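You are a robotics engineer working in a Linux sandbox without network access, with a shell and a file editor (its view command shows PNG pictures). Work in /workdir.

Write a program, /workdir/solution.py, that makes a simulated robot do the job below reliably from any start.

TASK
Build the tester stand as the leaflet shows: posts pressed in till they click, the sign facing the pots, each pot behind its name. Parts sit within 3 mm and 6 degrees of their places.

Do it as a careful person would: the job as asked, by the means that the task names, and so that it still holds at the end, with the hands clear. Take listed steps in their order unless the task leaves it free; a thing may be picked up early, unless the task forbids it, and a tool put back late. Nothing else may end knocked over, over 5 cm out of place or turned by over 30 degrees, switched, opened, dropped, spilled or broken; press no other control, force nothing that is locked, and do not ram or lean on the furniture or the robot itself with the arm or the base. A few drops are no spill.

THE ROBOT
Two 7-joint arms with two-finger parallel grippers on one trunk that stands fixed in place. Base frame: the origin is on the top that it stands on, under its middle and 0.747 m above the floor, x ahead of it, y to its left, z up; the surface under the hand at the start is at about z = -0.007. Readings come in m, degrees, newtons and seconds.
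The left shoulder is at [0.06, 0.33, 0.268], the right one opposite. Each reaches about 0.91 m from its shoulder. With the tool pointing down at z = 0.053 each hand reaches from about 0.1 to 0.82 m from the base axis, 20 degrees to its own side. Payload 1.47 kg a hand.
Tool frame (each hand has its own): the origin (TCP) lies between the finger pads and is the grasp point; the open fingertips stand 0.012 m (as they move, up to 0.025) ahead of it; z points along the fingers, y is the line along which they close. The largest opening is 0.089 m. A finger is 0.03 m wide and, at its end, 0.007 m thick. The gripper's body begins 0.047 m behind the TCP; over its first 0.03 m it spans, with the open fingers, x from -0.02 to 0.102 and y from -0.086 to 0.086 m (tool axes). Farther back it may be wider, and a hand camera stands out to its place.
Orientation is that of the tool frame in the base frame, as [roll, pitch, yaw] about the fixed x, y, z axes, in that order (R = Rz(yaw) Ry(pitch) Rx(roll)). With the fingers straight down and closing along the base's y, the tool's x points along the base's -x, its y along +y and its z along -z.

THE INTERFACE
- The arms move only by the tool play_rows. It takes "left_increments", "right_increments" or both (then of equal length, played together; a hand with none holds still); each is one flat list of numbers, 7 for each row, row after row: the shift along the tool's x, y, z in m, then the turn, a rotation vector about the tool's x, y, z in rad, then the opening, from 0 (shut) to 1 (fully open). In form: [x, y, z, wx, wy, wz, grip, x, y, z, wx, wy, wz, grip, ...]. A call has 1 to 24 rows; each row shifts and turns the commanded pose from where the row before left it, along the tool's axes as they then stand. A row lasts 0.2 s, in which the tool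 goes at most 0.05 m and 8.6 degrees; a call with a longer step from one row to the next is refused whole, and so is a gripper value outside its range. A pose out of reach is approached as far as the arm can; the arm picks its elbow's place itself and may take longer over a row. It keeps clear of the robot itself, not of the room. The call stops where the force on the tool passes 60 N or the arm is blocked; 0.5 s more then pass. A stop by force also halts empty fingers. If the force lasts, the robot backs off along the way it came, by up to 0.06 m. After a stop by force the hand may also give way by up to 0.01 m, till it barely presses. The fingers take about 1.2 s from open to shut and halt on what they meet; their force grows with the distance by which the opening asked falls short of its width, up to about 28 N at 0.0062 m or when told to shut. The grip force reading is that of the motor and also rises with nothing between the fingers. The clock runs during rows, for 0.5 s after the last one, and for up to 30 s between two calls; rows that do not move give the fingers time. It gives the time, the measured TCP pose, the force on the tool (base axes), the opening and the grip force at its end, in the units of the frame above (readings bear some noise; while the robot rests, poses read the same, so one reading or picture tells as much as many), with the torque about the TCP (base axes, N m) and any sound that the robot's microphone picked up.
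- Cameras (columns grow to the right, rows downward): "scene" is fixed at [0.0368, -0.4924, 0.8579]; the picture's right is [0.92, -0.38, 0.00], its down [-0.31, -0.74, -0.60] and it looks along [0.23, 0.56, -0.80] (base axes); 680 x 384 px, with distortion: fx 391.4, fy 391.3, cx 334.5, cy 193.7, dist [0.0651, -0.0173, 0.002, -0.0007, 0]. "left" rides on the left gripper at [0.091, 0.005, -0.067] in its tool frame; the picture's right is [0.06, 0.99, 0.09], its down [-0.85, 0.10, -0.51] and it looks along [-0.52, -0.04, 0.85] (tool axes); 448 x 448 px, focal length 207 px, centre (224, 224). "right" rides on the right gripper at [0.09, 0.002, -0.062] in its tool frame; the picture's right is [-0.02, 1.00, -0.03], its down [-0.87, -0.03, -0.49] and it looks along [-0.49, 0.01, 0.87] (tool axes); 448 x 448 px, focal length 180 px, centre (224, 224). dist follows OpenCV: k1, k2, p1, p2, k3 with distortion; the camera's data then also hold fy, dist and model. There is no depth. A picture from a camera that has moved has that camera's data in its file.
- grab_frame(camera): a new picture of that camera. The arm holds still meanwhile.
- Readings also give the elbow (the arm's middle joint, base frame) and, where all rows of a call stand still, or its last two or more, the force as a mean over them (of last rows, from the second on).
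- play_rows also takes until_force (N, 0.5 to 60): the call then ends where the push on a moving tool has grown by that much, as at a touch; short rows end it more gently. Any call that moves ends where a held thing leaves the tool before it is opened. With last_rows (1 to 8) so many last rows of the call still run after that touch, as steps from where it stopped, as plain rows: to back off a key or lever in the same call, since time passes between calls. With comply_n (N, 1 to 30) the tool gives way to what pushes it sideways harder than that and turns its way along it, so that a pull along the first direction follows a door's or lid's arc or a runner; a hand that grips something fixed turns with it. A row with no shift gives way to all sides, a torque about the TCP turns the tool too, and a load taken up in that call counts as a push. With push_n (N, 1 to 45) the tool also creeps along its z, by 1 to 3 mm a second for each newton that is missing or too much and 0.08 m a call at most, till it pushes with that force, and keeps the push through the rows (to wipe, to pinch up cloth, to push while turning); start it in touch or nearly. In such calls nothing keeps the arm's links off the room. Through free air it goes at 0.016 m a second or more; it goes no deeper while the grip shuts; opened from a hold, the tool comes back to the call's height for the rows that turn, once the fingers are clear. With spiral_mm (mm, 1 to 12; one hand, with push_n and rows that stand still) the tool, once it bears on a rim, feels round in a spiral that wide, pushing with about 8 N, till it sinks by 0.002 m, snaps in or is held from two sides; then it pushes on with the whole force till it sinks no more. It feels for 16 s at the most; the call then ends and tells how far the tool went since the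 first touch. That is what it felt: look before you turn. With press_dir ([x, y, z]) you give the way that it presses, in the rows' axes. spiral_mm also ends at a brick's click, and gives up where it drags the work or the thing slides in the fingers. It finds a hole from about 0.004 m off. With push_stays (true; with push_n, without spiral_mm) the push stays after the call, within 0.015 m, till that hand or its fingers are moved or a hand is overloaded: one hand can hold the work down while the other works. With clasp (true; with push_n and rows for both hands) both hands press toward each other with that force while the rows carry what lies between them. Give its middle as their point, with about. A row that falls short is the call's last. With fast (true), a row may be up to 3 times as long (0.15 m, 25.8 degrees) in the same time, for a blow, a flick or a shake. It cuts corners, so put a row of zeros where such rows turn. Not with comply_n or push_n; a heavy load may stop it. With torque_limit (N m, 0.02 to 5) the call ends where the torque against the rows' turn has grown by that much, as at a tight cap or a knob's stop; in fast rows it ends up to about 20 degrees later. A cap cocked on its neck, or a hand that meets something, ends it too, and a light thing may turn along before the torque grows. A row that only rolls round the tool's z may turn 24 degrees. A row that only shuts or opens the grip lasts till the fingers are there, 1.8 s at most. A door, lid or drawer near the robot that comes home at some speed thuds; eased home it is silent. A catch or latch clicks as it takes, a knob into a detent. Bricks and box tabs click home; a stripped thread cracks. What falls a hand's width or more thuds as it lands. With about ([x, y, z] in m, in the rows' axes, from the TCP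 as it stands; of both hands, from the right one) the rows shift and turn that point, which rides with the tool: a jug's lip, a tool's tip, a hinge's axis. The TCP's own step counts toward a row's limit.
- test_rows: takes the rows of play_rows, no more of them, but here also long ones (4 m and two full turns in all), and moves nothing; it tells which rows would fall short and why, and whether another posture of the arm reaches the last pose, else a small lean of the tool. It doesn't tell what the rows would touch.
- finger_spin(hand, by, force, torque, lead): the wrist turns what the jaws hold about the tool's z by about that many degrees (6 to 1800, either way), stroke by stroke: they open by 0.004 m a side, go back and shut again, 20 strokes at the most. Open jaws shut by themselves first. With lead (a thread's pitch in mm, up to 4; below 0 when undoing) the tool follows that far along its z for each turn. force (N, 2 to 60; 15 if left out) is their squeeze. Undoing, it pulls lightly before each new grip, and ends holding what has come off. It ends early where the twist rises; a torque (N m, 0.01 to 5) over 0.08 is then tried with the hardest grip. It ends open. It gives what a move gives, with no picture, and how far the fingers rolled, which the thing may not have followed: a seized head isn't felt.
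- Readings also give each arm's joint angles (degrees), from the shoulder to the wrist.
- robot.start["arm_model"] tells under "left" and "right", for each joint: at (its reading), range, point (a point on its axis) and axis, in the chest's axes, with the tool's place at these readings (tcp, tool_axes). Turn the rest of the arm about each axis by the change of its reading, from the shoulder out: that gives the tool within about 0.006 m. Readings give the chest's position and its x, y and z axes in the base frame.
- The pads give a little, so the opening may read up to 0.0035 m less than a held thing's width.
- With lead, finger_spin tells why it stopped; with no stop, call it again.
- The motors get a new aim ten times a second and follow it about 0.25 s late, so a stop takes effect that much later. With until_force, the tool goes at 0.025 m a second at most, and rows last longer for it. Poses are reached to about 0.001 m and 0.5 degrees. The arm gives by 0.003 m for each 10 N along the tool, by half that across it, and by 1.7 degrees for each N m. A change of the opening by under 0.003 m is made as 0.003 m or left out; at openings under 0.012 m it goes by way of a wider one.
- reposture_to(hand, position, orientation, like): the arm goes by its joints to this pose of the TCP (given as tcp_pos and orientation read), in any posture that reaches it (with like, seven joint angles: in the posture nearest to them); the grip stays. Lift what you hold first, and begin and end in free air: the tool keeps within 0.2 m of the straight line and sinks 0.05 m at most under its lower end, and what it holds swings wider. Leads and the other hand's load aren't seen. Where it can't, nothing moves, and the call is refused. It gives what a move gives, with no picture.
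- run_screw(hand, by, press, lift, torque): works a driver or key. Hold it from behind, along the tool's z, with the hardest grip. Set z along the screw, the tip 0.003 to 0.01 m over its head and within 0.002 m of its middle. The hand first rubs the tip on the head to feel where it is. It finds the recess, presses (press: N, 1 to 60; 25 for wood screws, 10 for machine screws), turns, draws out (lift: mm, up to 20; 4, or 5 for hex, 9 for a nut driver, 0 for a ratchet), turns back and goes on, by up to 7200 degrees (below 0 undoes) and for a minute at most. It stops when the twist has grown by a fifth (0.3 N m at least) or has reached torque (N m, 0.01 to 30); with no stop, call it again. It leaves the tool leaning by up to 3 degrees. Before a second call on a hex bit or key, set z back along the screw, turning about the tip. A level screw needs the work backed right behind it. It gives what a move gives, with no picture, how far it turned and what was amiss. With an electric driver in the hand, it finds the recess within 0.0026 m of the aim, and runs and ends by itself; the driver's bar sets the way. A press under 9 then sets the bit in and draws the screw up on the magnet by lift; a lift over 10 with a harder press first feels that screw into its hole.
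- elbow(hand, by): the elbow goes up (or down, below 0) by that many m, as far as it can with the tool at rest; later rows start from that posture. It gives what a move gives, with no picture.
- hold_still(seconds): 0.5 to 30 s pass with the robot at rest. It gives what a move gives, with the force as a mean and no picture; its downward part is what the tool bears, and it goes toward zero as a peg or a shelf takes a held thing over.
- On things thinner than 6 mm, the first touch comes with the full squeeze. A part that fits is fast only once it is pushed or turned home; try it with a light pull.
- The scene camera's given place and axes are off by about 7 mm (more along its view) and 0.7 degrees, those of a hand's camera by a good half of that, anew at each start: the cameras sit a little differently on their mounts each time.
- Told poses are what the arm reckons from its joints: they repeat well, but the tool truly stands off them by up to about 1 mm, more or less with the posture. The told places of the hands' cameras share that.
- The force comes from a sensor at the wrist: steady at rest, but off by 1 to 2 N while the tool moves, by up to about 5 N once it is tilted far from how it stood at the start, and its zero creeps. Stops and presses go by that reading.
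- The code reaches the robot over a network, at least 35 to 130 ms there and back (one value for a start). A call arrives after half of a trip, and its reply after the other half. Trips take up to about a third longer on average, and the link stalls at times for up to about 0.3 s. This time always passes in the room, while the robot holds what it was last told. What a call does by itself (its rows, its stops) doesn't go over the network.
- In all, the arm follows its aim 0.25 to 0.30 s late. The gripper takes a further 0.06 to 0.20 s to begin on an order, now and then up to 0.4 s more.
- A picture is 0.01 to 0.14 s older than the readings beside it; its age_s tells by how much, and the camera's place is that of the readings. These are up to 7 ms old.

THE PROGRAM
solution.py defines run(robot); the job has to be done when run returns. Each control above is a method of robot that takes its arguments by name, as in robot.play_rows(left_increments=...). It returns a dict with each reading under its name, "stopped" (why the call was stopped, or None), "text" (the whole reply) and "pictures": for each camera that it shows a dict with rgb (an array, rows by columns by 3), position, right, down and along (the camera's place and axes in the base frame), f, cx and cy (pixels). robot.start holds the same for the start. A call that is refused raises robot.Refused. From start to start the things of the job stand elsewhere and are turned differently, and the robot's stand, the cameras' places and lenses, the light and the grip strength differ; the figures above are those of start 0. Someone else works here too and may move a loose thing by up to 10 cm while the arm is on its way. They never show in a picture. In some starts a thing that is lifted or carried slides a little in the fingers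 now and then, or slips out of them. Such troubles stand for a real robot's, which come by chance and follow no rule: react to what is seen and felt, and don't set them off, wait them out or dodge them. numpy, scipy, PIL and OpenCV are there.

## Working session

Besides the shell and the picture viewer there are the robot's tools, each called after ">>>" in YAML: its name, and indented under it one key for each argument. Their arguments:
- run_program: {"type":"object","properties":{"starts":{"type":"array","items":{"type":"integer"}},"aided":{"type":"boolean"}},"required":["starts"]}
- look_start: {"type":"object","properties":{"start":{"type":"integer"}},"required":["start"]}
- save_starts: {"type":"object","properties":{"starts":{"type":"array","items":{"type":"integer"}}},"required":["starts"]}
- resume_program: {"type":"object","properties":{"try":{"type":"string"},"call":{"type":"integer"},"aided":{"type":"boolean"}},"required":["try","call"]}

Start 0 reads:
t: 0.0
left_tcp_pos: [0.4511, 0.1038, 0.2701]
left_orientation: [-180.0, 0.0, -179.9]
left_contact_force: [0.0, 0.0, 0.0]
left_torque: [0.0, 0.0, 0.0]
left_opening: 0.0887
left_grasp_force: 0.2
left_joint angles: [24.5, -4.8, 5.4, 115.3, 0.5, 69.4, -150.3]
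left_elbow: [0.0831, 0.3141, 0.5638]
right_tcp_pos: [0.4601, -0.2706, 0.2585]
right_orientation: [-179.9, 0.0, -179.9]
right_contact_force: [0.0, 0.0, 0.0]
right_torque: [0.0, 0.0, 0.0]
right_opening: 0.0887
right_grasp_force: 0.0
right_joint angles: [79.8, -31.4, -59.8, 124.6, -27.9, 74.4, -147.8]
right_elbow: [0.082, -0.466, 0.532]
chest position: [0.0001, 0.0001, 0.268]
chest axes: [[1.0, 0.0005, 0.0], [-0.0005, 1.0, 0.0], [0.0, 0.0, 1.0]]
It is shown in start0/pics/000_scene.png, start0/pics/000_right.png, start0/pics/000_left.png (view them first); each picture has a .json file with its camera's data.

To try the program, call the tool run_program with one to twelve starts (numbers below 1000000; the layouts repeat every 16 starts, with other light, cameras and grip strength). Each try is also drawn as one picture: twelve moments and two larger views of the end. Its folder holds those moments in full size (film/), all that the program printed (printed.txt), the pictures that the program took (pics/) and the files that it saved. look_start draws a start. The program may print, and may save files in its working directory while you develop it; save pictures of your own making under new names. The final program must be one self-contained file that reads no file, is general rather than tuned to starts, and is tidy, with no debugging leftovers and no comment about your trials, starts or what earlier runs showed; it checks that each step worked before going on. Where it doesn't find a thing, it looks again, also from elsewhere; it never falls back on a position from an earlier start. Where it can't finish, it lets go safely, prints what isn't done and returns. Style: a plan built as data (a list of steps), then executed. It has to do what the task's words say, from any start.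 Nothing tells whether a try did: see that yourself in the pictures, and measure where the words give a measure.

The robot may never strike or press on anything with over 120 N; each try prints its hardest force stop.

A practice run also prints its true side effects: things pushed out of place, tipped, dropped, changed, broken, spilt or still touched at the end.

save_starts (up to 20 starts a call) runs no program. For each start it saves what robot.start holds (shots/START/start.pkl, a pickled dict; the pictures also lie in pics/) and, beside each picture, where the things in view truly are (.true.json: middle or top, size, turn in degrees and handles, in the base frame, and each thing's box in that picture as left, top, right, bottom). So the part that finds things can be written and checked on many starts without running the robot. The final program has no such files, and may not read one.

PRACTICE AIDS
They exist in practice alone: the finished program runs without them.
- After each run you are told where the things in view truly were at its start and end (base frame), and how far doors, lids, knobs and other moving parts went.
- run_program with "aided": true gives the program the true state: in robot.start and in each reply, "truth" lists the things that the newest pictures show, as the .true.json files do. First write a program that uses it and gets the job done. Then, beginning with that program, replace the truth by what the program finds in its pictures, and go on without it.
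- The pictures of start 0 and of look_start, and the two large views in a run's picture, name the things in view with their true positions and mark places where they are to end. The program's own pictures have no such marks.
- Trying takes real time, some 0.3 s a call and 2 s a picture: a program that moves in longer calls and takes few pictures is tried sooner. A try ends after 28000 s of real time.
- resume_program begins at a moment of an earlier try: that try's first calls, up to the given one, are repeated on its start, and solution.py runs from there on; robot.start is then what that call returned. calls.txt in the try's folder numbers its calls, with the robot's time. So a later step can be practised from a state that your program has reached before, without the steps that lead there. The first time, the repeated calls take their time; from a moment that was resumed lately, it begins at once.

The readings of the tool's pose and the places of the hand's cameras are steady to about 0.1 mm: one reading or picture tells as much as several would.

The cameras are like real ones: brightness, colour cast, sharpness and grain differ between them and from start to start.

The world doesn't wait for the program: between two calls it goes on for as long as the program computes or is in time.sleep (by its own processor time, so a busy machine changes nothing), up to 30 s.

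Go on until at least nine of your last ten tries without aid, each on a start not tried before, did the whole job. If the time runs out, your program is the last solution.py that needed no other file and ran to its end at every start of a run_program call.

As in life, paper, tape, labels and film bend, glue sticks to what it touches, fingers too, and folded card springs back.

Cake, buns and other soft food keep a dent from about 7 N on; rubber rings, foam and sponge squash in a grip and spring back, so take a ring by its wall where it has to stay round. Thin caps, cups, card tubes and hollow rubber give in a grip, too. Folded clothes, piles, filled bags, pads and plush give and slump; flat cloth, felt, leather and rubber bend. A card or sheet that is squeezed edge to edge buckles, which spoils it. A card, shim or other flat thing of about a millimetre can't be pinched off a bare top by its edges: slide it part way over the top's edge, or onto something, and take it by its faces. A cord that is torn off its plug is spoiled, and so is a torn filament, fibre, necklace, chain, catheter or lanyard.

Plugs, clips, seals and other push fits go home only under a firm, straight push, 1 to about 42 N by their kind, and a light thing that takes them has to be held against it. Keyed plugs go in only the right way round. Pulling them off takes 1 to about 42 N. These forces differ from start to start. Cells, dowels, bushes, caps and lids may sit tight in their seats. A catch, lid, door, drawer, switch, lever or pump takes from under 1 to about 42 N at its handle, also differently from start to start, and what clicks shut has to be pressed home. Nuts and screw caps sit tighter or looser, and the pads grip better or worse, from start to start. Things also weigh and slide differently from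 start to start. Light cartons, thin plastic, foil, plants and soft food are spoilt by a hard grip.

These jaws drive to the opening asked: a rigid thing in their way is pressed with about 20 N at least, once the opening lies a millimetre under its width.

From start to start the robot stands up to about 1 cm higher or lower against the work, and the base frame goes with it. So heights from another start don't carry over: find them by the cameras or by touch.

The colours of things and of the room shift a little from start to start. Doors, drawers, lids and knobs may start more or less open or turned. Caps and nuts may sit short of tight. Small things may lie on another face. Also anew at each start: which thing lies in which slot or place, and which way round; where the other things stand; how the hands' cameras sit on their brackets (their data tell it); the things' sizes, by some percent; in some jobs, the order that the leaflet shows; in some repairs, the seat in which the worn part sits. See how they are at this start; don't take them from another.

```bash
cd /workdir && ls -laR . | head -50 && cat start0/pics/*.json
```

```text
.:
total 16
drwxr-xr-x  4 agent agent 4096 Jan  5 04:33 .
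drwxr-xr-x 22 root  root  4096 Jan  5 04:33 ..
drwxr-xr-x  2 agent agent 4096 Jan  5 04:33 pics
drwxr-xr-x  3 agent agent 4096 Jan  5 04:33 start0

./pics:
total 8
drwxr-xr-x 2 agent agent 4096 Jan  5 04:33 .
drwxr-xr-x 4 agent agent 4096 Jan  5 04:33 ..

./start0:
total 12
drwxr-xr-x 3 agent agent 4096 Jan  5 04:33 .
drwxr-xr-x 4 agent agent 4096 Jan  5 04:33 ..
drwxr-xr-x 2 agent agent 4096 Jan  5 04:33 pics

./start0/pics:
total 964
drwxr-xr-x 2 agent agent   4096 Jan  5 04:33 .
drwxr-xr-x 3 agent agent   4096 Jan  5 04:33 ..
-rw-r--r-- 1 agent agent    199 Jan  1  1970 000_left.json
-rw-r--r-- 1 agent agent 291367 Jan  1  1970 000_left.png
-rw-r--r-- 1 agent agent    199 Jan  1  1970 000_right.json
-rw-r--r-- 1 agent agent 285630 Jan  1  1970 000_right.png
-rw-r--r-- 1 agent agent    277 Jan  1  1970 000_scene.json
-rw-r--r-- 1 agent agent 383150 Jan  1  1970 000_scene.png
{"position": [0.3599, 0.1071, 0.3363], "right": [-0.0626, 0.9943, -0.0868], "down": [0.8524, 0.0985, 0.5135], "along": [0.5192, -0.0418, -0.8537], "f": 207.3, "cx": 224.0, "cy": 224.0, "age_s": 0.11}{"position": [0.3707, -0.2687, 0.3213], "right": [0.0188, 0.9996, 0.0242], "down": [0.8737, -0.0282, 0.4857], "along": [0.4861, 0.0121, -0.8738], "f": 179.8, "cx": 224.0, "cy": 224.0, "age_s": 0.097}{"position": [0.0368, -0.4924, 0.8579], "right": [0.9231, -0.3845, 0.0], "down": [-0.3072, -0.7374, -0.6015], "along": [0.2313, 0.5553, -0.7988], "f": 391.4, "cx": 334.5, "cy": 193.7, "fy": 391.3, "dist": [0.0651, -0.0173, 0.002, -0.0007, 0], "model": "radial", "age_s": 0.091}
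```

View /workdir/start0/pics/000_scene.png

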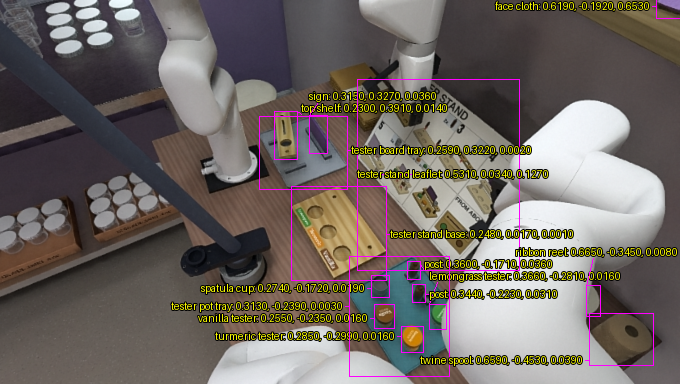

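View /workdir/start0/pics/000_right.png

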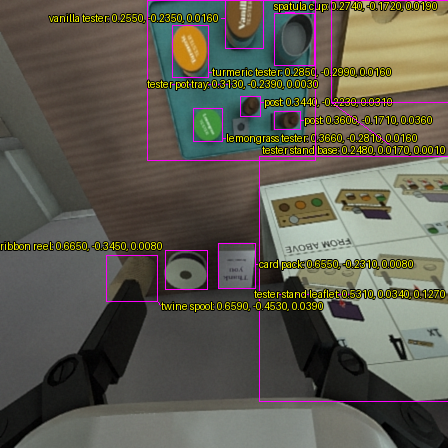

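View /workdir/start0/pics/000_left.png

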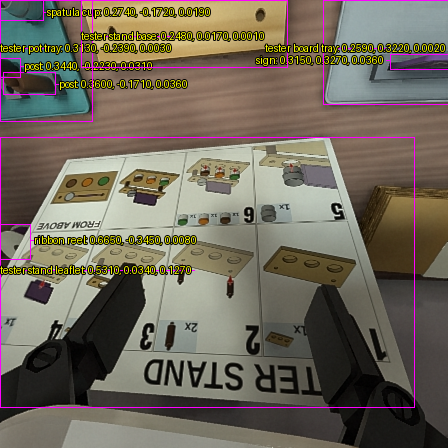

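>>> save_starts:
  starts: [0,1,2,3,4,5,6,7,8,9,10,11,12,13,14,15]

```text
shots/0: start.pkl, pics/000_scene.true.json, pics/000_right.true.json, pics/000_left.true.json
shots/1: start.pkl, pics/000_scene.true.json, pics/000_right.true.json, pics/000_left.true.json
shots/2: start.pkl, pics/000_scene.true.json, pics/000_right.true.json, pics/000_left.true.json
shots/3: start.pkl, pics/000_scene.true.json, pics/000_right.true.json, pics/000_left.true.json
shots/4: start.pkl, pics/000_scene.true.json, pics/000_right.true.json, pics/000_left.true.json
shots/5: start.pkl, pics/000_scene.true.json, pics/000_right.true.json, pics/000_left.true.json
shots/6: start.pkl, pics/000_scene.true.json, pics/000_right.true.json, pics/000_left.true.json
shots/7: start.pkl, pics/000_scene.true.json, pics/000_right.true.json, pics/000_left.true.json
shots/8: start.pkl, pics/000_scene.true.json, pics/000_right.true.json, pics/000_left.true.json
shots/9: start.pkl, pics/000_scene.true.json, pics/000_right.true.json, pics/000_left.true.json
shots/10: start.pkl, pics/000_scene.true.json, pics/000_right.true.json, pics/000_left.true.json
shots/11: start.pkl, pics/000_scene.true.json, pics/000_right.true.json, pics/000_left.true.json
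shots/12: start.pkl, pics/000_scene.true.json, pics/000_right.true.json, pics/000_left.true.json
shots/13: start.pkl, pics/000_scene.true.json, pics/000_right.true.json, pics/000_left.true.json
shots/14: start.pkl, pics/000_scene.true.json, pics/000_right.true.json, pics/000_left.true.json
shots/15: start.pkl, pics/000_scene.true.json, pics/000_right.true.json, pics/000_left.true.json
```

```bash
cd /workdir && ls shots shots/0 shots/0/pics; nproc; free -g; python3 -V; python3 -c "import cv2, scipy, numpy; print(cv2.__version__, scipy.__version__, numpy.__version__)"; pip list 2>/dev/null
```

```text
shots:
0
1
10
11
12
13
14
15
2
3
4
5
6
7
8
9

shots/0:
pics
start.pkl

shots/0/pics:
000_left.json
000_left.png
000_left.true.json
000_right.json
000_right.png
000_right.true.json
000_scene.json
000_scene.png
000_scene.true.json
2
               total        used        free      shared  buff/cache   available
Mem:               3           0           3           0           0           3
Swap:              0           0           0
Python 3.13.15
4.12.0 1.16.1 2.3.5
```

```bash
cd /workdir && cat shots/0/pics/000_scene.true.json; echo; python3 -c "
import pickle
s=pickle.load(open('shots/0/start.pkl','rb'))
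for k,v in s.items():
    if k=='pictures':
        for c,p in v.items(): print(c,{a:(b if a!='rgb' else b.shape) for a,b in p.items()})
    else: print(k,repr(v))
"
```

```text
{"time_s": 0.0, "things": [{"name": "top shelf", "centre": [0.23, 0.391, 0.014], "size": [0.217, 0.049, 0.011], "yaw": -102.0, "tilt": 6, "foot_top_z": [-0.003, 0.032], "box": [274, 111, 297, 159]}, {"name": "sign", "centre": [0.315, 0.327, 0.036], "size": [0.113, 0.005, 0.073], "yaw": 95.0, "tilt": 0, "foot_top_z": [-0.001, 0.073], "box": [309, 115, 327, 153]}, {"name": "spatula cup", "centre": [0.274, -0.172, 0.019], "size": [0.041, 0.041, 0.042], "yaw": 69.0, "tilt": 0, "foot_top_z": [-0.002, 0.04], "box": [371, 275, 389, 297]}, {"name": "lemongrass tester", "centre": [0.366, -0.281, 0.016], "size": [0.041, 0.041, 0.038], "yaw": 27.0, "tilt": 0, "foot_top_z": [-0.002, 0.035], "box": [429, 304, 446, 329]}, {"name": "turmeric tester", "centre": [0.285, -0.299, 0.016], "size": [0.041, 0.041, 0.038], "yaw": -152.0, "tilt": 0, "foot_top_z": [-0.002, 0.035], "box": [401, 326, 423, 352]}, {"name": "vanilla tester", "centre": [0.255, -0.235, 0.016], "size": [0.041, 0.041, 0.038], "yaw": 177.0, "tilt": 0, "foot_top_z": [-0.002, 0.035], "box": [374, 304, 394, 328]}, {"name": "post", "centre": [0.36, -0.171, 0.036], "size": [0.021, 0.021, 0.068], "yaw": -82.0, "tilt": 0, "foot_top_z": [0.002, 0.07], "box": [407, 261, 420, 279]}, {"name": "post", "centre": [0.344, -0.223, 0.031], "size": [0.021, 0.021, 0.068], "yaw": 10.0, "tilt": 0, "foot_top_z": [-0.002, 0.065], "box": [412, 284, 425, 302]}, {"name": "tester stand leaflet", "centre": [0.531, 0.034, 0.127], "size": [0.425, 0.195, 0.269], "yaw": -81.0, "tilt": 0, "foot_top_z": [-0.007, 0.262], "box": [357, 79, 519, 270]}, {"name": "tester pot tray", "centre":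 [0.313, -0.239, 0.003], "size": [0.207, 0.188, 0.02], "yaw": -82.0, "tilt": 0, "foot_top_z": [-0.007, 0.013], "box": [349, 256, 449, 376]}, {"name": "card pack", "centre": [0.655, -0.231, 0.008], "size": [0.078, 0.112, 0.03], "yaw": -90.0, "tilt": 0, "foot_top_z": [-0.007, 0.023]}, {"name": "ribbon reel", "centre": [0.665, -0.345, 0.008], "size": [0.095, 0.095, 0.029], "yaw": -74.0, "tilt": 0, "foot_top_z": [-0.007, 0.022], "box": [586, 285, 600, 316]}, {"name": "tester stand base", "centre": [0.248, 0.017, 0.001], "size": [0.236, 0.147, 0.017], "yaw": -83.0, "tilt": 0, "foot_top_z": [-0.007, 0.01], "box": [291, 186, 386, 280]}, {"name": "twine spool", "centre": [0.659, -0.453, 0.039], "size": [0.071, 0.071, 0.093], "yaw": -118.0, "tilt": 0, "foot_top_z": [-0.007, 0.086], "box": [589, 313, 653, 365]}, {"name": "tester board tray", "centre": [0.259, 0.322, 0.002], "size": [0.245, 0.188, 0.018], "yaw": -85.0, "tilt": 0, "foot_top_z": [-0.007, 0.011], "box": [259, 116, 347, 189]}, {"name": "face cloth", "centre": [0.619, -0.192, 0.653], "corners": [[0.717, -0.109, 0.67], [0.573, -0.091, 0.638], [0.538, -0.282, 0.647], [0.738, -0.171, 0.686]], "top_z": 0.689, "own_corners": [[0.516, -0.222, 0.637], [0.622, -0.26, 0.637], [0.738, -0.171, 0.686], [0.573, -0.091, 0.638]], "lies_open": 0.35, "box": [656, -7, 690, 18]}]}
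stopped None
text 't: 0.0\nleft_tcp_pos: [0.4511, 0.1038, 0.2701]\nleft_orientation: [-180.0, 0.0, -179.9]\nleft_contact_force: [0.0, 0.0, 0.0]\nleft_torque: [0.0, 0.0, 0.0]\nleft_opening: 0.0887\nleft_grasp_force: 0.2\nleft_joint angles: [24.5, -4.8, 5.4, 115.3, 0.5, 69.4, -150.3]\nleft_elbow: [0.0831, 0.3141, 0.5638]\nright_tcp_pos: [0.4601, -0.2706, 0.2585]\nright_orientation: [-179.9, 0.0, -179.9]\nright_contact_force: [0.0, 0.0, 0.0]\nright_torque: [0.0, 0.0, 0.0]\nright_opening: 0.0887\nright_grasp_force: 0.0\nright_joint angles: [79.8, -31.4, -59.8, 124.6, -27.9, 74.4, -147.8]\nright_elbow: [0.082, -0.466, 0.532]\nchest position: [0.0001, 0.0001, 0.268]\nchest axes: [[1.0, 0.0005, 0.0], [-0.0005, 1.0, 0.0], [0.0, 0.0, 1.0]]'
t 0.0
left_tcp_pos [0.4511, 0.1038, 0.2701]
left_orientation [-180.0, 0.0, -179.9]
left_contact_force [0.0, 0.0, 0.0]
left_torque [0.0, 0.0, 0.0]
left_opening 0.0887
left_grasp_force 0.2
left_joint angles [24.5, -4.8, 5.4, 115.3, 0.5, 69.4, -150.3]
left_elbow [0.0831, 0.3141, 0.5638]
right_tcp_pos [0.4601, -0.2706, 0.2585]
right_orientation [-179.9, 0.0, -179.9]
right_contact_force [0.0, 0.0, 0.0]
right_torque [0.0, 0.0, 0.0]
right_opening 0.0887
right_grasp_force 0.0
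right_joint angles [79.8, -31.4, -59.8, 124.6, -27.9, 74.4, -147.8]
right_elbow [0.082, -0.466, 0.532]
chest position [0.0001, 0.0001, 0.268]
chest axes [[1.0, 0.0005, 0.0], [-0.0005, 1.0, 0.0], [0.0, 0.0, 1.0]]
scene {'position': array([ 0.0368, -0.4924,  0.8579]), 'right': array([ 0.9231, -0.3845,  0.    ]), 'down': array([-0.3072, -0.7374, -0.6015]), 'along': array([ 0.2313,  0.5553, -0.7988]), 'f': 391.4, 'cx': 334.5, 'cy': 193.7, 'fy': 391.3, 'dist': array([ 0.0651, -0.0173,  0.002 , -0.0007,  0.    ]), 'model': 'radial', 'age_s': 0.091, 'rgb': (384, 680, 3)}
right {'position': array([ 0.3707, -0.2687,  0.3213]), 'right': array([0.0188, 0.9996, 0.0242]), 'down': array([ 0.8737, -0.0282,  0.4857]), 'along': array([ 0.4861,  0.0121, -0.8738]), 'f': 179.8, 'cx': 224.0, 'cy': 224.0, 'age_s': 0.097, 'rgb': (448, 448, 3)}
left {'position': array([0.3599, 0.1071, 0.3363]), 'right': array([-0.0626,  0.9943, -0.0868]), 'down': array([0.8524, 0.0985, 0.5135]), 'along': array([ 0.5192, -0.0418, -0.8537]), 'f': 207.3, 'cx': 224.0, 'cy': 224.0, 'age_s': 0.11, 'rgb': (448, 448, 3)}
arm_model {'left': {'at': [24.49, -4.77, 5.39, 115.29, 0.48, 69.45, -150.27], 'range': [[-175.0, 175.0], [-116.0, 118.0], [-175.0, 175.0], [-3.0, 181.0], [-175.0, 175.0], [-95.0, 178.0], [-175.0, 175.0]], 'point': [[0.06, 0.33, 0.0], [0.06, 0.33, 0.0], [0.0378, 0.3401, 0.292], [0.0832, 0.314, 0.2964], [0.3851, 0.1411, 0.2488], [0.3851, 0.1411, 0.2488], [0.4511, 0.1034, 0.1518]], 'axis': [[0.0, 0.0, -1.0], [0.4146, 0.91, 0.0], [0.0757, -0.0345, -0.9965], [0.4979, 0.8672, 0.0078], [-0.8134, 0.4639, 0.3509], [0.4954, 0.8687, 0.0], [-0.0002, 0.0001, 1.0]], 'slides': [False, False, False, False, False, False, False], 'tcp': [0.4511, 0.1034, 0.002], 'tool_axes': [[-1.0, -0.0005, -0.0002], [-0.0005, 1.0, -0.0001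], [0.0002, -0.0001, -1.0]]}, 'right': {'at': [79.8, -31.35, -59.8, 124.61, -27.9, 74.4, -147.84], 'range': [[-175.0, 175.0], [-116.0, 118.0], [-175.0, 175.0], [-3.0, 181.0], [-175.0, 175.0], [-95.0, 178.0], [-175.0, 175.0]], 'point': [[0.06, -0.33, 0.0], [0.06, -0.33, 0.0], [0.033, -0.48, 0.2503], [0.0816, -0.4659, 0.264], [0.3957, -0.311, 0.2376], [0.3957, -0.311, 0.2376], [0.46, -0.2707, 0.1405]], 'axis': [[0.0, 0.0, 1.0], [-0.9842, 0.1772, 0.0], [-0.0922, -0.512, 0.854], [-0.3643, 0.8155, 0.4497], [0.8151, 0.5128, -0.2697], [-0.5327, 0.8463, -0.001], [-0.0002, -0.0013, -1.0]], 'slides': [False, False, False, False, False, False, False], 'tcp': [0.46, -0.2709, -0.0093], 'tool_axes': [[-1.0, -0.0005, 0.0002], [-0.0005, 1.0, -0.0013], [-0.0002, -0.0013, -1.0]]}}
```

```bash
cd /workdir && mkdir -p v && python3 -c "
import cv2,numpy as np
for g in range(2):
    ims=[cv2.imread(f'shots/{i}/pics/000_scene.png')[:,130:600] for i in range(g*8,g*8+8)]
    cv2.imwrite(f'v/scenes{g}.png',np.vstack([np.hstack(ims[r*4:r*4+4]) for r in range(2)]))
"
```

```text
(no output)
```

View /workdir/v/scenes0.png

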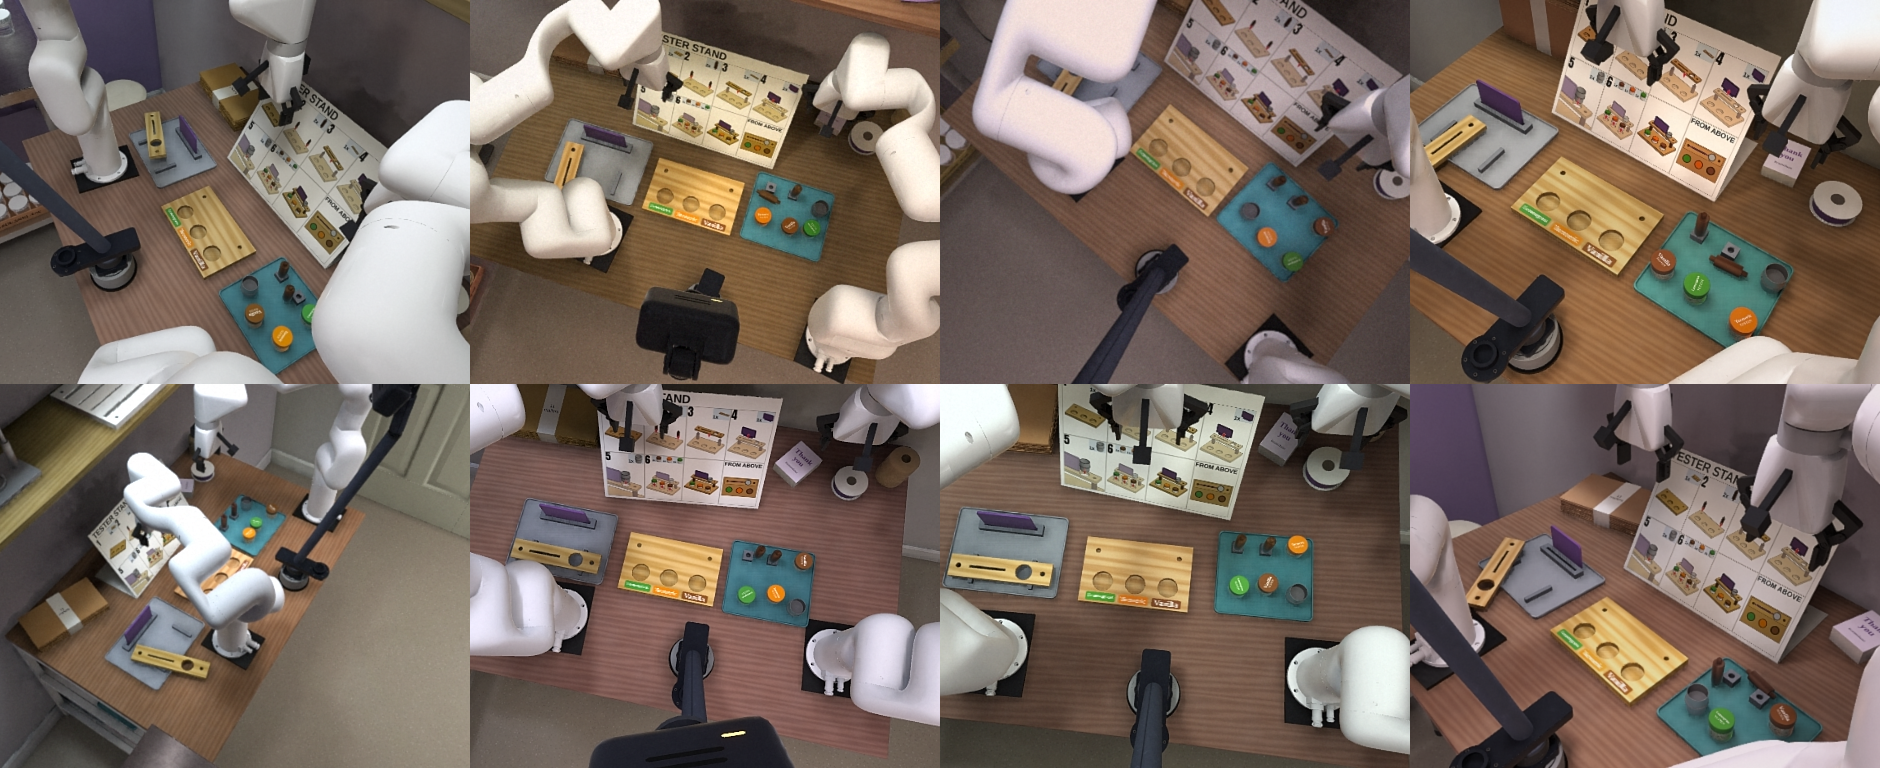

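View /workdir/v/scenes1.png

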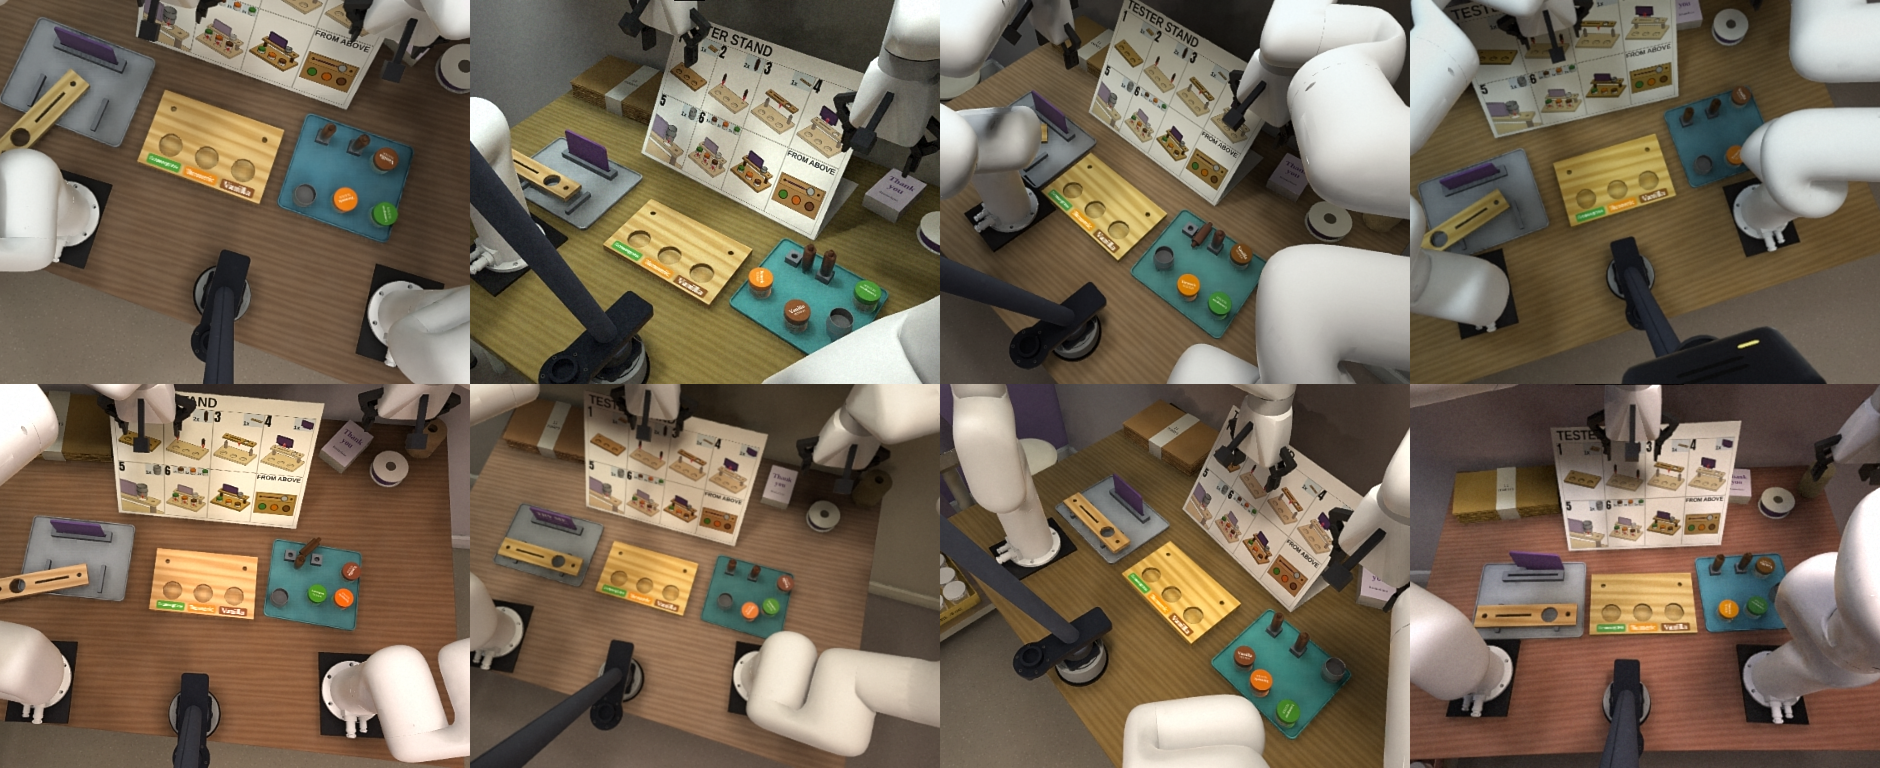

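```bash
cd /workdir && cat > tt.py <<'E'
import json,sys,pickle
def truth(i):
    d={}
    for c in ['scene','left','right']:
        for t in json.load(open(f'shots/{i}/pics/000_{c}.true.json'))['things']:
            d[(t['name'],tuple(t['centre']))]=t
    return list(d.values())
if __name__=='__main__':
    ids=[int(a) for a in sys.argv[1:]]
    names=['tester stand base','top shelf','sign','post','spatula cup','vanilla tester','tester stand leaflet','tester pot tray','tester board tray']
    for n in names:
        print(n)
        for i in ids:
            for t in truth(i):
                if t['name']==n: print('  ',i,t['centre'],t['size'],t.get('yaw'),t.get('tilt'),t['foot_top_z'],{k:v for k,v in t.items() if k not in('name','centre','size','yaw','tilt','foot_top_z','box')} or '')
    print(set(t['name'] for i in ids for t in truth(i)))
E
python3 tt.py $(seq 0 15)
```

```text
tester stand base
   0 [0.248, 0.017, 0.001] [0.236, 0.147, 0.017] -83.0 0 [-0.007, 0.01] 
   1 [0.26, 0.137, 0.0] [0.251, 0.157, 0.018] -83.0 0 [-0.009, 0.009] 
   2 [0.254, 0.149, 0.007] [0.262, 0.163, 0.019] -84.0 0 [-0.002, 0.017] 
   3 [0.262, 0.087, 0.001] [0.263, 0.164, 0.019] -88.0 0 [-0.008, 0.011] 
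   4 [0.242, 0.142, 0.001] [0.267, 0.167, 0.019] -91.0 0 [-0.008, 0.011] 
   5 [0.213, 0.083, 0.005] [0.24, 0.15, 0.017] -93.0 0 [-0.004, 0.014] 
   6 [0.247, 0.059, 0.002] [0.234, 0.146, 0.017] -91.0 0 [-0.006, 0.01] 
   7 [0.273, 0.086, 0.002] [0.239, 0.149, 0.017] -94.0 0 [-0.007, 0.01] 
   8 [0.269, 0.101, 0.006] [0.252, 0.157, 0.018] -93.0 0 [-0.003, 0.015] 
   9 [0.247, 0.076, 0.002] [0.242, 0.151, 0.017] -86.0 0 [-0.006, 0.011] 
   10 [0.234, 0.198, 0.0] [0.264, 0.165, 0.019] -85.0 0 [-0.009, 0.01] 
   11 [0.224, -0.025, 0.007] [0.252, 0.157, 0.018] -89.0 0 [-0.002, 0.016] 
   12 [0.284, -0.008, 0.0] [0.233, 0.145, 0.017] -93.0 0 [-0.009, 0.008] 
   13 [0.266, -0.01, 0.002] [0.239, 0.149, 0.017] -96.0 0 [-0.006, 0.011] 
   14 [0.266, 0.014, 0.001] [0.239, 0.149, 0.017] -86.0 0 [-0.007, 0.01] 
   15 [0.242, -0.034, 0.0] [0.265, 0.165, 0.019] -88.0 0 [-0.01, 0.009] 
top shelf
   0 [0.23, 0.391, 0.014] [0.217, 0.049, 0.011] -102.0 6 [-0.003, 0.032] 
   1 [0.145, 0.48, 0.013] [0.231, 0.052, 0.012] -169.0 8 [-0.009, 0.035] 
   2 [0.153, 0.509, 0.016] [0.241, 0.054, 0.013] 14.0 5 [-0.001, 0.033] 
   3 [0.184, 0.444, 0.01] [0.242, 0.055, 0.013] 178.0 0 [0.003, 0.016] 
   4 [0.184, 0.501, 0.013] [0.246, 0.056, 0.013] -163.0 6 [0.0, 0.026] 
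   5 [0.199, 0.371, 0.018] [0.221, 0.05, 0.012] -93.0 0 [0.013, 0.024] 
   6 [0.226, 0.347, 0.015] [0.215, 0.049, 0.011] -91.0 0 [0.01, 0.021] 
   7 [0.242, 0.44, 0.014] [0.22, 0.05, 0.011] -150.0 7 [-0.002, 0.03] 
   8 [0.223, 0.44, 0.014] [0.232, 0.052, 0.012] 155.0 0 [0.008, 0.02] 
   9 [0.216, 0.446, 0.016] [0.222, 0.05, 0.012] -86.0 0 [0.01, 0.022] 
   10 [0.157, 0.533, 0.014] [0.243, 0.055, 0.013] -34.0 7 [-0.004, 0.031] 
   11 [0.211, 0.341, 0.021] [0.231, 0.052, 0.012] 110.0 6 [0.003, 0.039] 
   12 [0.268, 0.36, 0.013] [0.214, 0.048, 0.011] 103.0 0 [0.007, 0.018] 
   13 [0.27, 0.278, 0.015] [0.219, 0.05, 0.011] -96.0 0 [0.01, 0.021] 
   14 [0.217, 0.299, 0.015] [0.22, 0.05, 0.011] -86.0 0 [0.009, 0.021] 
   15 [0.198, 0.251, 0.015] [0.244, 0.055, 0.013] -88.0 0 [0.008, 0.021] 
sign
   0 [0.315, 0.327, 0.036] [0.113, 0.005, 0.073] 95.0 0 [-0.001, 0.073] 
   1 [0.307, 0.431, 0.037] [0.121, 0.005, 0.078] 97.0 0 [-0.002, 0.077] 
   2 [0.319, 0.501, 0.046] [0.126, 0.005, 0.082] 98.0 0 [0.005, 0.087] 
   3 [0.357, 0.415, 0.04] [0.126, 0.005, 0.082] 92.0 0 [-0.001, 0.081] 
   4 [0.336, 0.459, 0.041] [0.128, 0.005, 0.083] 90.0 0 [-0.001, 0.082] 
   5 [0.305, 0.366, 0.04] [0.115, 0.005, 0.075] 87.0 0 [0.003, 0.078] 
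   6 [0.329, 0.344, 0.037] [0.112, 0.005, 0.073] 89.0 0 [0.0, 0.073] 
   7 [0.391, 0.368, 0.035] [0.115, 0.005, 0.075] 84.0 0 [-0.002, 0.072] 
   8 [0.383, 0.392, 0.043] [0.121, 0.005, 0.079] 85.0 0 [0.004, 0.083] 
   9 [0.317, 0.388, 0.038] [0.116, 0.005, 0.075] 94.0 0 [0.0, 0.076] 
   10 [0.29, 0.491, 0.039] [0.127, 0.005, 0.082] 95.0 0 [-0.002, 0.08] 
   11 [0.31, 0.289, 0.044] [0.121, 0.005, 0.078] 95.0 0 [0.005, 0.083] 
   12 [0.391, 0.283, 0.034] [0.112, 0.005, 0.073] 86.0 0 [-0.002, 0.07] 
   13 [0.375, 0.266, 0.037] [0.114, 0.005, 0.074] -96.0 0 [0.0, 0.075] 
   14 [0.322, 0.306, 0.037] [0.115, 0.005, 0.075] 94.0 0 [0.0, 0.074] 
   15 [0.337, 0.239, 0.038] [0.127, 0.005, 0.083] 86.0 2 [-0.005, 0.081] 
post
   0 [0.36, -0.171, 0.036] [0.021, 0.021, 0.068] -82.0 0 [0.002, 0.07] 
   0 [0.344, -0.223, 0.031] [0.021, 0.021, 0.068] 10.0 0 [-0.002, 0.065] 
   1 [0.343, -0.053, 0.007] [0.022, 0.022, 0.072] -117.0 90 [-0.004, 0.018] 
   1 [0.378, -0.115, 0.037] [0.022, 0.022, 0.072] -84.0 0 [0.001, 0.074] 
   2 [0.367, -0.044, 0.046] [0.023, 0.023, 0.075] -88.0 0 [0.008, 0.084] 
   2 [0.369, -0.112, 0.046] [0.023, 0.023, 0.075] -85.0 0 [0.008, 0.084] 
   3 [0.354, -0.12, 0.04] [0.023, 0.023, 0.076] -88.0 0 [0.002, 0.078] 
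   3 [0.326, -0.201, 0.009] [0.023, 0.023, 0.076] -158.0 90 [-0.003, 0.02] 
   4 [0.33, -0.066, 0.041] [0.024, 0.024, 0.077] -93.0 0 [0.002, 0.079] 
   4 [0.326, -0.135, 0.041] [0.024, 0.024, 0.077] -93.0 0 [0.002, 0.079] 
   5 [0.281, -0.129, 0.036] [0.021, 0.021, 0.069] -157.0 0 [0.001, 0.07] 
   5 [0.274, -0.167, 0.04] [0.021, 0.021, 0.069] -21.0 0 [0.006, 0.075] 
   6 [0.328, -0.156, 0.037] [0.021, 0.021, 0.067] -180.0 0 [0.003, 0.07] 
   6 [0.327, -0.217, 0.037] [0.021, 0.021, 0.067] -90.0 0 [0.003, 0.07] 
   7 [0.333, -0.107, 0.032] [0.021, 0.021, 0.069] -120.0 0 [-0.002, 0.067] 
   7 [0.381, -0.17, 0.01] [0.021, 0.021, 0.069] -178.0 95 [-0.006, 0.026] 
   8 [0.351, -0.107, 0.043] [0.022, 0.022, 0.073] 27.0 0 [0.007, 0.079] 
   8 [0.347, -0.172, 0.043] [0.022, 0.022, 0.073] -93.0 0 [0.007, 0.079] 
   9 [0.357, -0.139, 0.033] [0.021, 0.021, 0.07] 112.0 0 [-0.002, 0.068] 
   9 [0.363, -0.173, 0.038] [0.021, 0.021, 0.07] -67.0 0 [0.003, 0.073] 
   10 [0.349, -0.018, 0.008] [0.023, 0.023, 0.076] 105.0 90 [-0.004, 0.019] 
   10 [0.352, -0.058, 0.039] [0.023, 0.023, 0.076] -80.0 0 [0.001, 0.077] 
   11 [0.317, -0.23, 0.044] [0.022, 0.022, 0.072] -87.0 0 [0.008, 0.08] 
   11 [0.32, -0.296, 0.044] [0.022, 0.022, 0.072] 133.0 0 [0.008, 0.08] 
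   12 [0.334, -0.219, 0.029] [0.02, 0.02, 0.067] -56.0 0 [-0.004, 0.063] 
   12 [0.377, -0.246, 0.01] [0.02, 0.02, 0.067] 135.0 99 [-0.006, 0.025] 
   13 [0.325, -0.224, 0.037] [0.021, 0.021, 0.069] 151.0 0 [0.003, 0.072] 
   13 [0.318, -0.285, 0.037] [0.021, 0.021, 0.069] -96.0 0 [0.003, 0.072] 
   14 [0.362, -0.189, 0.037] [0.021, 0.021, 0.069] -84.0 0 [0.002, 0.071] 
   14 [0.369, -0.251, 0.037] [0.021, 0.021, 0.069] -84.0 0 [0.002, 0.071] 
   15 [0.342, -0.229, 0.039] [0.023, 0.023, 0.076] 111.0 0 [0.001, 0.077] 
   15 [0.348, -0.298, 0.039] [0.023, 0.023, 0.076] -85.0 0 [0.001, 0.077] 
spatula cup
   0 [0.274, -0.172, 0.019] [0.041, 0.041, 0.042] 69.0 0 [-0.002, 0.04] 
   1 [0.362, -0.192, 0.019] [0.043, 0.043, 0.045] 146.0 0 [-0.004, 0.041] 
   2 [0.268, -0.049, 0.027] [0.045, 0.045, 0.047] 118.0 0 [0.003, 0.05] 
   3 [0.345, -0.281, 0.021] [0.045, 0.045, 0.047] 53.0 0 [-0.003, 0.044] 
   4 [0.31, -0.2, 0.021] [0.046, 0.046, 0.048] 38.0 0 [-0.003, 0.045] 
   5 [0.158, -0.23, 0.023] [0.041, 0.041, 0.043] 149.0 0 [0.001, 0.044] 
   6 [0.228, -0.279, 0.019] [0.04, 0.04, 0.042] 27.0 0 [-0.002, 0.04] 
   7 [0.268, -0.113, 0.019] [0.041, 0.041, 0.043] 22.0 0 [-0.002, 0.041] 
   8 [0.221, -0.097, 0.025] [0.043, 0.043, 0.045] 116.0 0 [0.002, 0.047] 
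   9 [0.275, -0.242, 0.02] [0.042, 0.042, 0.043] 105.0 0 [-0.002, 0.042] 
   10 [0.238, -0.008, 0.02] [0.045, 0.045, 0.047] -18.0 0 [-0.004, 0.044] 
   11 [0.197, -0.229, 0.026] [0.043, 0.043, 0.045] -2.0 0 [0.003, 0.048] 
   12 [0.253, -0.175, 0.017] [0.04, 0.04, 0.042] 135.0 0 [-0.004, 0.038] 
   13 [0.231, -0.22, 0.02] [0.041, 0.041, 0.043] 61.0 0 [-0.002, 0.041] 
   14 [0.381, -0.325, 0.019] [0.041, 0.041, 0.043] -123.0 0 [-0.002, 0.041] 
   15 [0.268, -0.378, 0.019] [0.046, 0.046, 0.048] 92.0 0 [-0.004, 0.043] 
vanilla tester
   0 [0.255, -0.235, 0.016] [0.041, 0.041, 0.038] 177.0 0 [-0.002, 0.035] 
   1 [0.282, -0.133, 0.016] [0.044, 0.044, 0.04] -33.0 0 [-0.004, 0.036] 
   2 [0.369, -0.195, 0.024] [0.046, 0.046, 0.042] 58.0 0 [0.003, 0.045] 
   3 [0.248, -0.104, 0.018] [0.046, 0.046, 0.042] -105.0 0 [-0.003, 0.039] 
   4 [0.208, -0.22, 0.018] [0.047, 0.047, 0.043] 159.0 0 [-0.003, 0.04] 
   5 [0.275, -0.237, 0.02] [0.042, 0.042, 0.038] -175.0 0 [0.001, 0.039] 
   6 [0.244, -0.219, 0.017] [0.041, 0.041, 0.037] -23.0 0 [-0.002, 0.036] 
   7 [0.333, -0.238, 0.017] [0.042, 0.042, 0.038] -121.0 0 [-0.002, 0.036] 
   8 [0.333, -0.227, 0.022] [0.044, 0.044, 0.04] 76.0 0 [0.002, 0.042] 
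   9 [0.247, -0.179, 0.018] [0.043, 0.043, 0.039] -25.0 0 [-0.002, 0.037] 
   10 [0.368, -0.112, 0.017] [0.046, 0.046, 0.042] -105.0 0 [-0.004, 0.038] 
   11 [0.333, -0.367, 0.023] [0.044, 0.044, 0.04] -168.0 0 [0.003, 0.043] 
   12 [0.319, -0.334, 0.015] [0.041, 0.041, 0.037] 145.0 0 [-0.004, 0.033] 
   13 [0.304, -0.366, 0.017] [0.042, 0.042, 0.038] 29.0 0 [-0.002, 0.036] 
   14 [0.26, -0.204, 0.017] [0.042, 0.042, 0.038] -50.0 0 [-0.002, 0.036] 
   15 [0.341, -0.351, 0.017] [0.047, 0.047, 0.042] 64.0 0 [-0.004, 0.038] 
tester stand leaflet
   0 [0.531, 0.034, 0.127] [0.425, 0.195, 0.269] -81.0 0 [-0.007, 0.262] 
   1 [0.506, 0.186, 0.126] [0.426, 0.195, 0.269] -85.0 0 [-0.009, 0.26] 
   2 [0.52, 0.179, 0.138] [0.443, 0.203, 0.28] -84.0 0 [-0.002, 0.278] 
   3 [0.542, 0.119, 0.13] [0.438, 0.201, 0.277] -89.0 0 [-0.008, 0.268] 
   4 [0.523, 0.158, 0.12] [0.408, 0.187, 0.258] -89.0 0 [-0.008, 0.249] 
   5 [0.49, 0.09, 0.124] [0.403, 0.185, 0.255] -86.0 0 [-0.004, 0.251] 
   6 [0.509, 0.046, 0.118] [0.394, 0.18, 0.249] -97.0 0 [-0.006, 0.242] 
   7 [0.553, 0.045, 0.124] [0.415, 0.19, 0.262] -91.0 0 [-0.007, 0.255] 
   8 [0.54, 0.083, 0.141] [0.455, 0.209, 0.287] -94.0 0 [-0.003, 0.284] 
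   9 [0.528, 0.108, 0.134] [0.443, 0.203, 0.28] -89.0 0 [-0.006, 0.274] 
   10 [0.514, 0.25, 0.131] [0.444, 0.204, 0.28] -85.0 0 [-0.009, 0.271] 
   11 [0.498, -0.01, 0.142] [0.455, 0.209, 0.287] -92.0 0 [-0.002, 0.285] 
   12 [0.538, -0.013, 0.125] [0.422, 0.194, 0.267] -93.0 0 [-0.009, 0.258] 
   13 [0.523, -0.022, 0.131] [0.434, 0.199, 0.274] -97.0 0 [-0.006, 0.268] 
   14 [0.517, 0.019, 0.116] [0.391, 0.179, 0.247] -90.0 0 [-0.007, 0.24] 
   15 [0.511, -0.035, 0.126] [0.429, 0.197, 0.271] -86.0 0 [-0.01, 0.261] 
tester pot tray
   0 [0.313, -0.239, 0.003] [0.207, 0.188, 0.02] -82.0 0 [-0.007, 0.013] 
   1 [0.318, -0.121, 0.002] [0.221, 0.201, 0.021] -84.0 0 [-0.009, 0.012] 
   2 [0.307, -0.115, 0.009] [0.23, 0.209, 0.022] -88.0 0 [-0.002, 0.02] 
   3 [0.294, -0.191, 0.003] [0.232, 0.21, 0.022] -88.0 0 [-0.008, 0.014] 
   4 [0.262, -0.132, 0.003] [0.235, 0.214, 0.022] -93.0 0 [-0.008, 0.014] 
   5 [0.216, -0.165, 0.006] [0.211, 0.192, 0.02] -92.0 0 [-0.004, 0.016] 
   6 [0.271, -0.217, 0.003] [0.206, 0.187, 0.02] -90.0 0 [-0.006, 0.013] 
   7 [0.296, -0.18, 0.003] [0.211, 0.191, 0.02] -95.0 0 [-0.007, 0.013] 
   8 [0.287, -0.169, 0.008] [0.222, 0.201, 0.021] -93.0 0 [-0.003, 0.018] 
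   9 [0.305, -0.174, 0.004] [0.213, 0.193, 0.02] -90.0 0 [-0.006, 0.014] 
   10 [0.29, -0.069, 0.002] [0.232, 0.211, 0.022] -80.0 0 [-0.009, 0.013] 
   11 [0.26, -0.298, 0.008] [0.221, 0.201, 0.021] -87.0 0 [-0.002, 0.019] 
   12 [0.295, -0.256, 0.001] [0.205, 0.186, 0.02] -98.0 0 [-0.009, 0.011] 
   13 [0.261, -0.279, 0.004] [0.21, 0.191, 0.02] -96.0 0 [-0.006, 0.014] 
   14 [0.312, -0.257, 0.003] [0.211, 0.191, 0.02] -84.0 0 [-0.007, 0.013] 
   15 [0.284, -0.303, 0.001] [0.233, 0.212, 0.022] -85.0 0 [-0.01, 0.012] 
tester board tray
   0 [0.259, 0.322, 0.002] [0.245, 0.188, 0.018] -85.0 0 [-0.007, 0.011] 
   1 [0.247, 0.425, 0.001] [0.262, 0.201, 0.019] -83.0 0 [-0.009, 0.01] 
   2 [0.257, 0.492, 0.008] [0.272, 0.209, 0.02] -82.0 0 [-0.002, 0.018] 
   4 [0.272, 0.46, 0.002] [0.278, 0.214, 0.02] -90.0 0 [-0.008, 0.012] 
   5 [0.247, 0.369, 0.005] [0.25, 0.192, 0.018] -93.0 0 [-0.004, 0.014] 
   7 [0.319, 0.38, 0.002] [0.249, 0.191, 0.018] -96.0 0 [-0.007, 0.011] 
   8 [0.323, 0.397, 0.006] [0.262, 0.201, 0.019] -95.0 0 [-0.003, 0.016] 
   9 [0.259, 0.384, 0.003] [0.251, 0.193, 0.018] -86.0 0 [-0.006, 0.012] 
   10 [0.227, 0.485, 0.001] [0.274, 0.211, 0.02] -85.0 0 [-0.009, 0.011] 
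   11 [0.25, 0.284, 0.007] [0.262, 0.201, 0.019] -85.0 0 [-0.002, 0.017] 
   12 [0.335, 0.286, 0.0] [0.242, 0.186, 0.018] -94.0 0 [-0.009, 0.009] 
   14 [0.264, 0.302, 0.002] [0.249, 0.191, 0.018] -86.0 0 [-0.007, 0.011] 
   15 [0.251, 0.253, 0.0] [0.276, 0.212, 0.02] -88.0 0 [-0.01, 0.01] 
{'twine spool', 'ribbon reel', 'turmeric tester', 'tester stand base', 'top shelf', 'sign', 'post', 'card pack', 'face cloth', 'mould base', 'vanilla tester', 'tester pot tray', 'tester board tray', 'lemongrass tester', 'tester stand leaflet', 'mailer bundle', 'spatula cup'}
```

```bash
cd /workdir && mkdir -p dev && cat > dev/lib0.py <<'E'
import numpy as np, cv2, pickle
from scipy.spatial.transform import Rotation as Rot
def rz(a): return Rot.from_euler('z',a,degrees=True).as_matrix()
def ry(a): return Rot.from_euler('y',a,degrees=True).as_matrix()
def rx(a): return Rot.from_euler('x',a,degrees=True).as_matrix()
DOWN=np.diag([-1.,1,-1])
def down(yaw=0,lean=0): return rz(yaw)@ry(-lean)@DOWN
class Arm:
    def __init__(s,robot,name):
        s.r=robot; s.n=name; s.grip=robot.start[name+'_opening']/0.0887; s.grip=min(1,s.grip); s.take(robot.start)
    def take(s,rep):
        s.rep=rep
        s.p=np.array(rep[s.n+'_tcp_pos']); s.R=Rot.from_euler('xyz',rep[s.n+'_orientation'],degrees=True).as_matrix()
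        s.open=rep[s.n+'_opening']; s.F=np.array(rep[s.n+'_contact_force'])
    def rows(s,way,step=0.04,turn=8,p=None,R=None):
        p=s.p if p is None else p; R=s.R if R is None else R; out=[]
        for w in way:
            q=np.array(w[0],float); Q=R if w[1] is None else w[1]; g=w[2] if len(w)>2 else s.grip
            rv=Rot.from_matrix(R.T@Q).as_rotvec()
            n=max(1,int(np.ceil(max(np.linalg.norm(q-p)/step,np.degrees(np.linalg.norm(rv))/turn))))
            d=(q-p)/n; dR=Rot.from_rotvec(rv/n).as_matrix()
            for i in range(n):
                out.append([*(R.T@d),*(rv/n),g]); R=R@dR
            p=q; s.grip=g
        return out
    def play(s,rows,**kw):
        for i in range(0,len(rows),24):
            rep=s.r.play_rows(**{s.n+'_increments':[float(v) for r in rows[i:i+24] for v in r]},**kw)
            s.take(rep)
            if rep['stopped']: print('STOP',rep['stopped']); break
        return rep
    def go(s,p,R=None,g=None,step=0.04,**kw):
        rep=s.play(s.rows([(p,R,s.grip if g is None else g)],step),**kw)
        print(s.n,'t',rep['t'],'at',s.p,'err mm',np.round((s.p-p)*1000,1),'ang',None if R is None else np.round(np.degrees(Rot.from_matrix(s.R@R.T).as_rotvec()),2),'F',s.F,'open',s.open,rep[s.n+'_joint angles'])
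        return rep
    def setgrip(s,w,n=1):
        s.grip=min(1,max(0,w/0.0887)); return s.play([[0]*6+[s.grip]]*n)
    def shot(s):
        return s.r.grab_frame(camera=s.n)
E
cat > dev/e1.py <<'E'
def run(robot):
    L=Arm(robot,'left'); Rr=Arm(robot,'right')
    T={t['name']:t for t in robot.start['truth']}
    lf=T['tester stand leaflet']; c=np.array(lf['centre']); yaw=lf['yaw']+90
    Rr.go([0.35,-0.35,0.26],down())
    rep=L.go([0.30,0.1,0.27],down())
    print(rep['text']); print(rep.keys(), rep['pictures'].keys())
    for z,x in ((0.27,-0.06),(0.16,-0.13)):
        for y in (0.15,0.05,-0.05,-0.15)[::1 if z>0.2 else -1]:
            p=rz(yaw)@np.array([x,y,0])+[c[0],c[1],z]
            L.go(p,down(yaw,40)); rep=L.shot()
    print(rep['text']); print(rep.keys())
    L.go([0.3,0.02,0.2],down()); L.shot()
    L.go([0.3,0.02,0.08],down()); L.shot()
    L.go([0.3,0.02,0.2],down())
    L.go([0.3,0.35,0.2],down()); L.shot()
    L.go([0.3,0.35,0.12],down()); L.shot()
    Rr.go([0.35,-0.24,0.2],down()); Rr.shot()
    Rr.go([0.35,-0.22,0.11],down()); Rr.shot()
    robot.grab_frame(camera='scene')
E
cat dev/lib0.py dev/e1.py > solution.py
```

```text
(no output)
```

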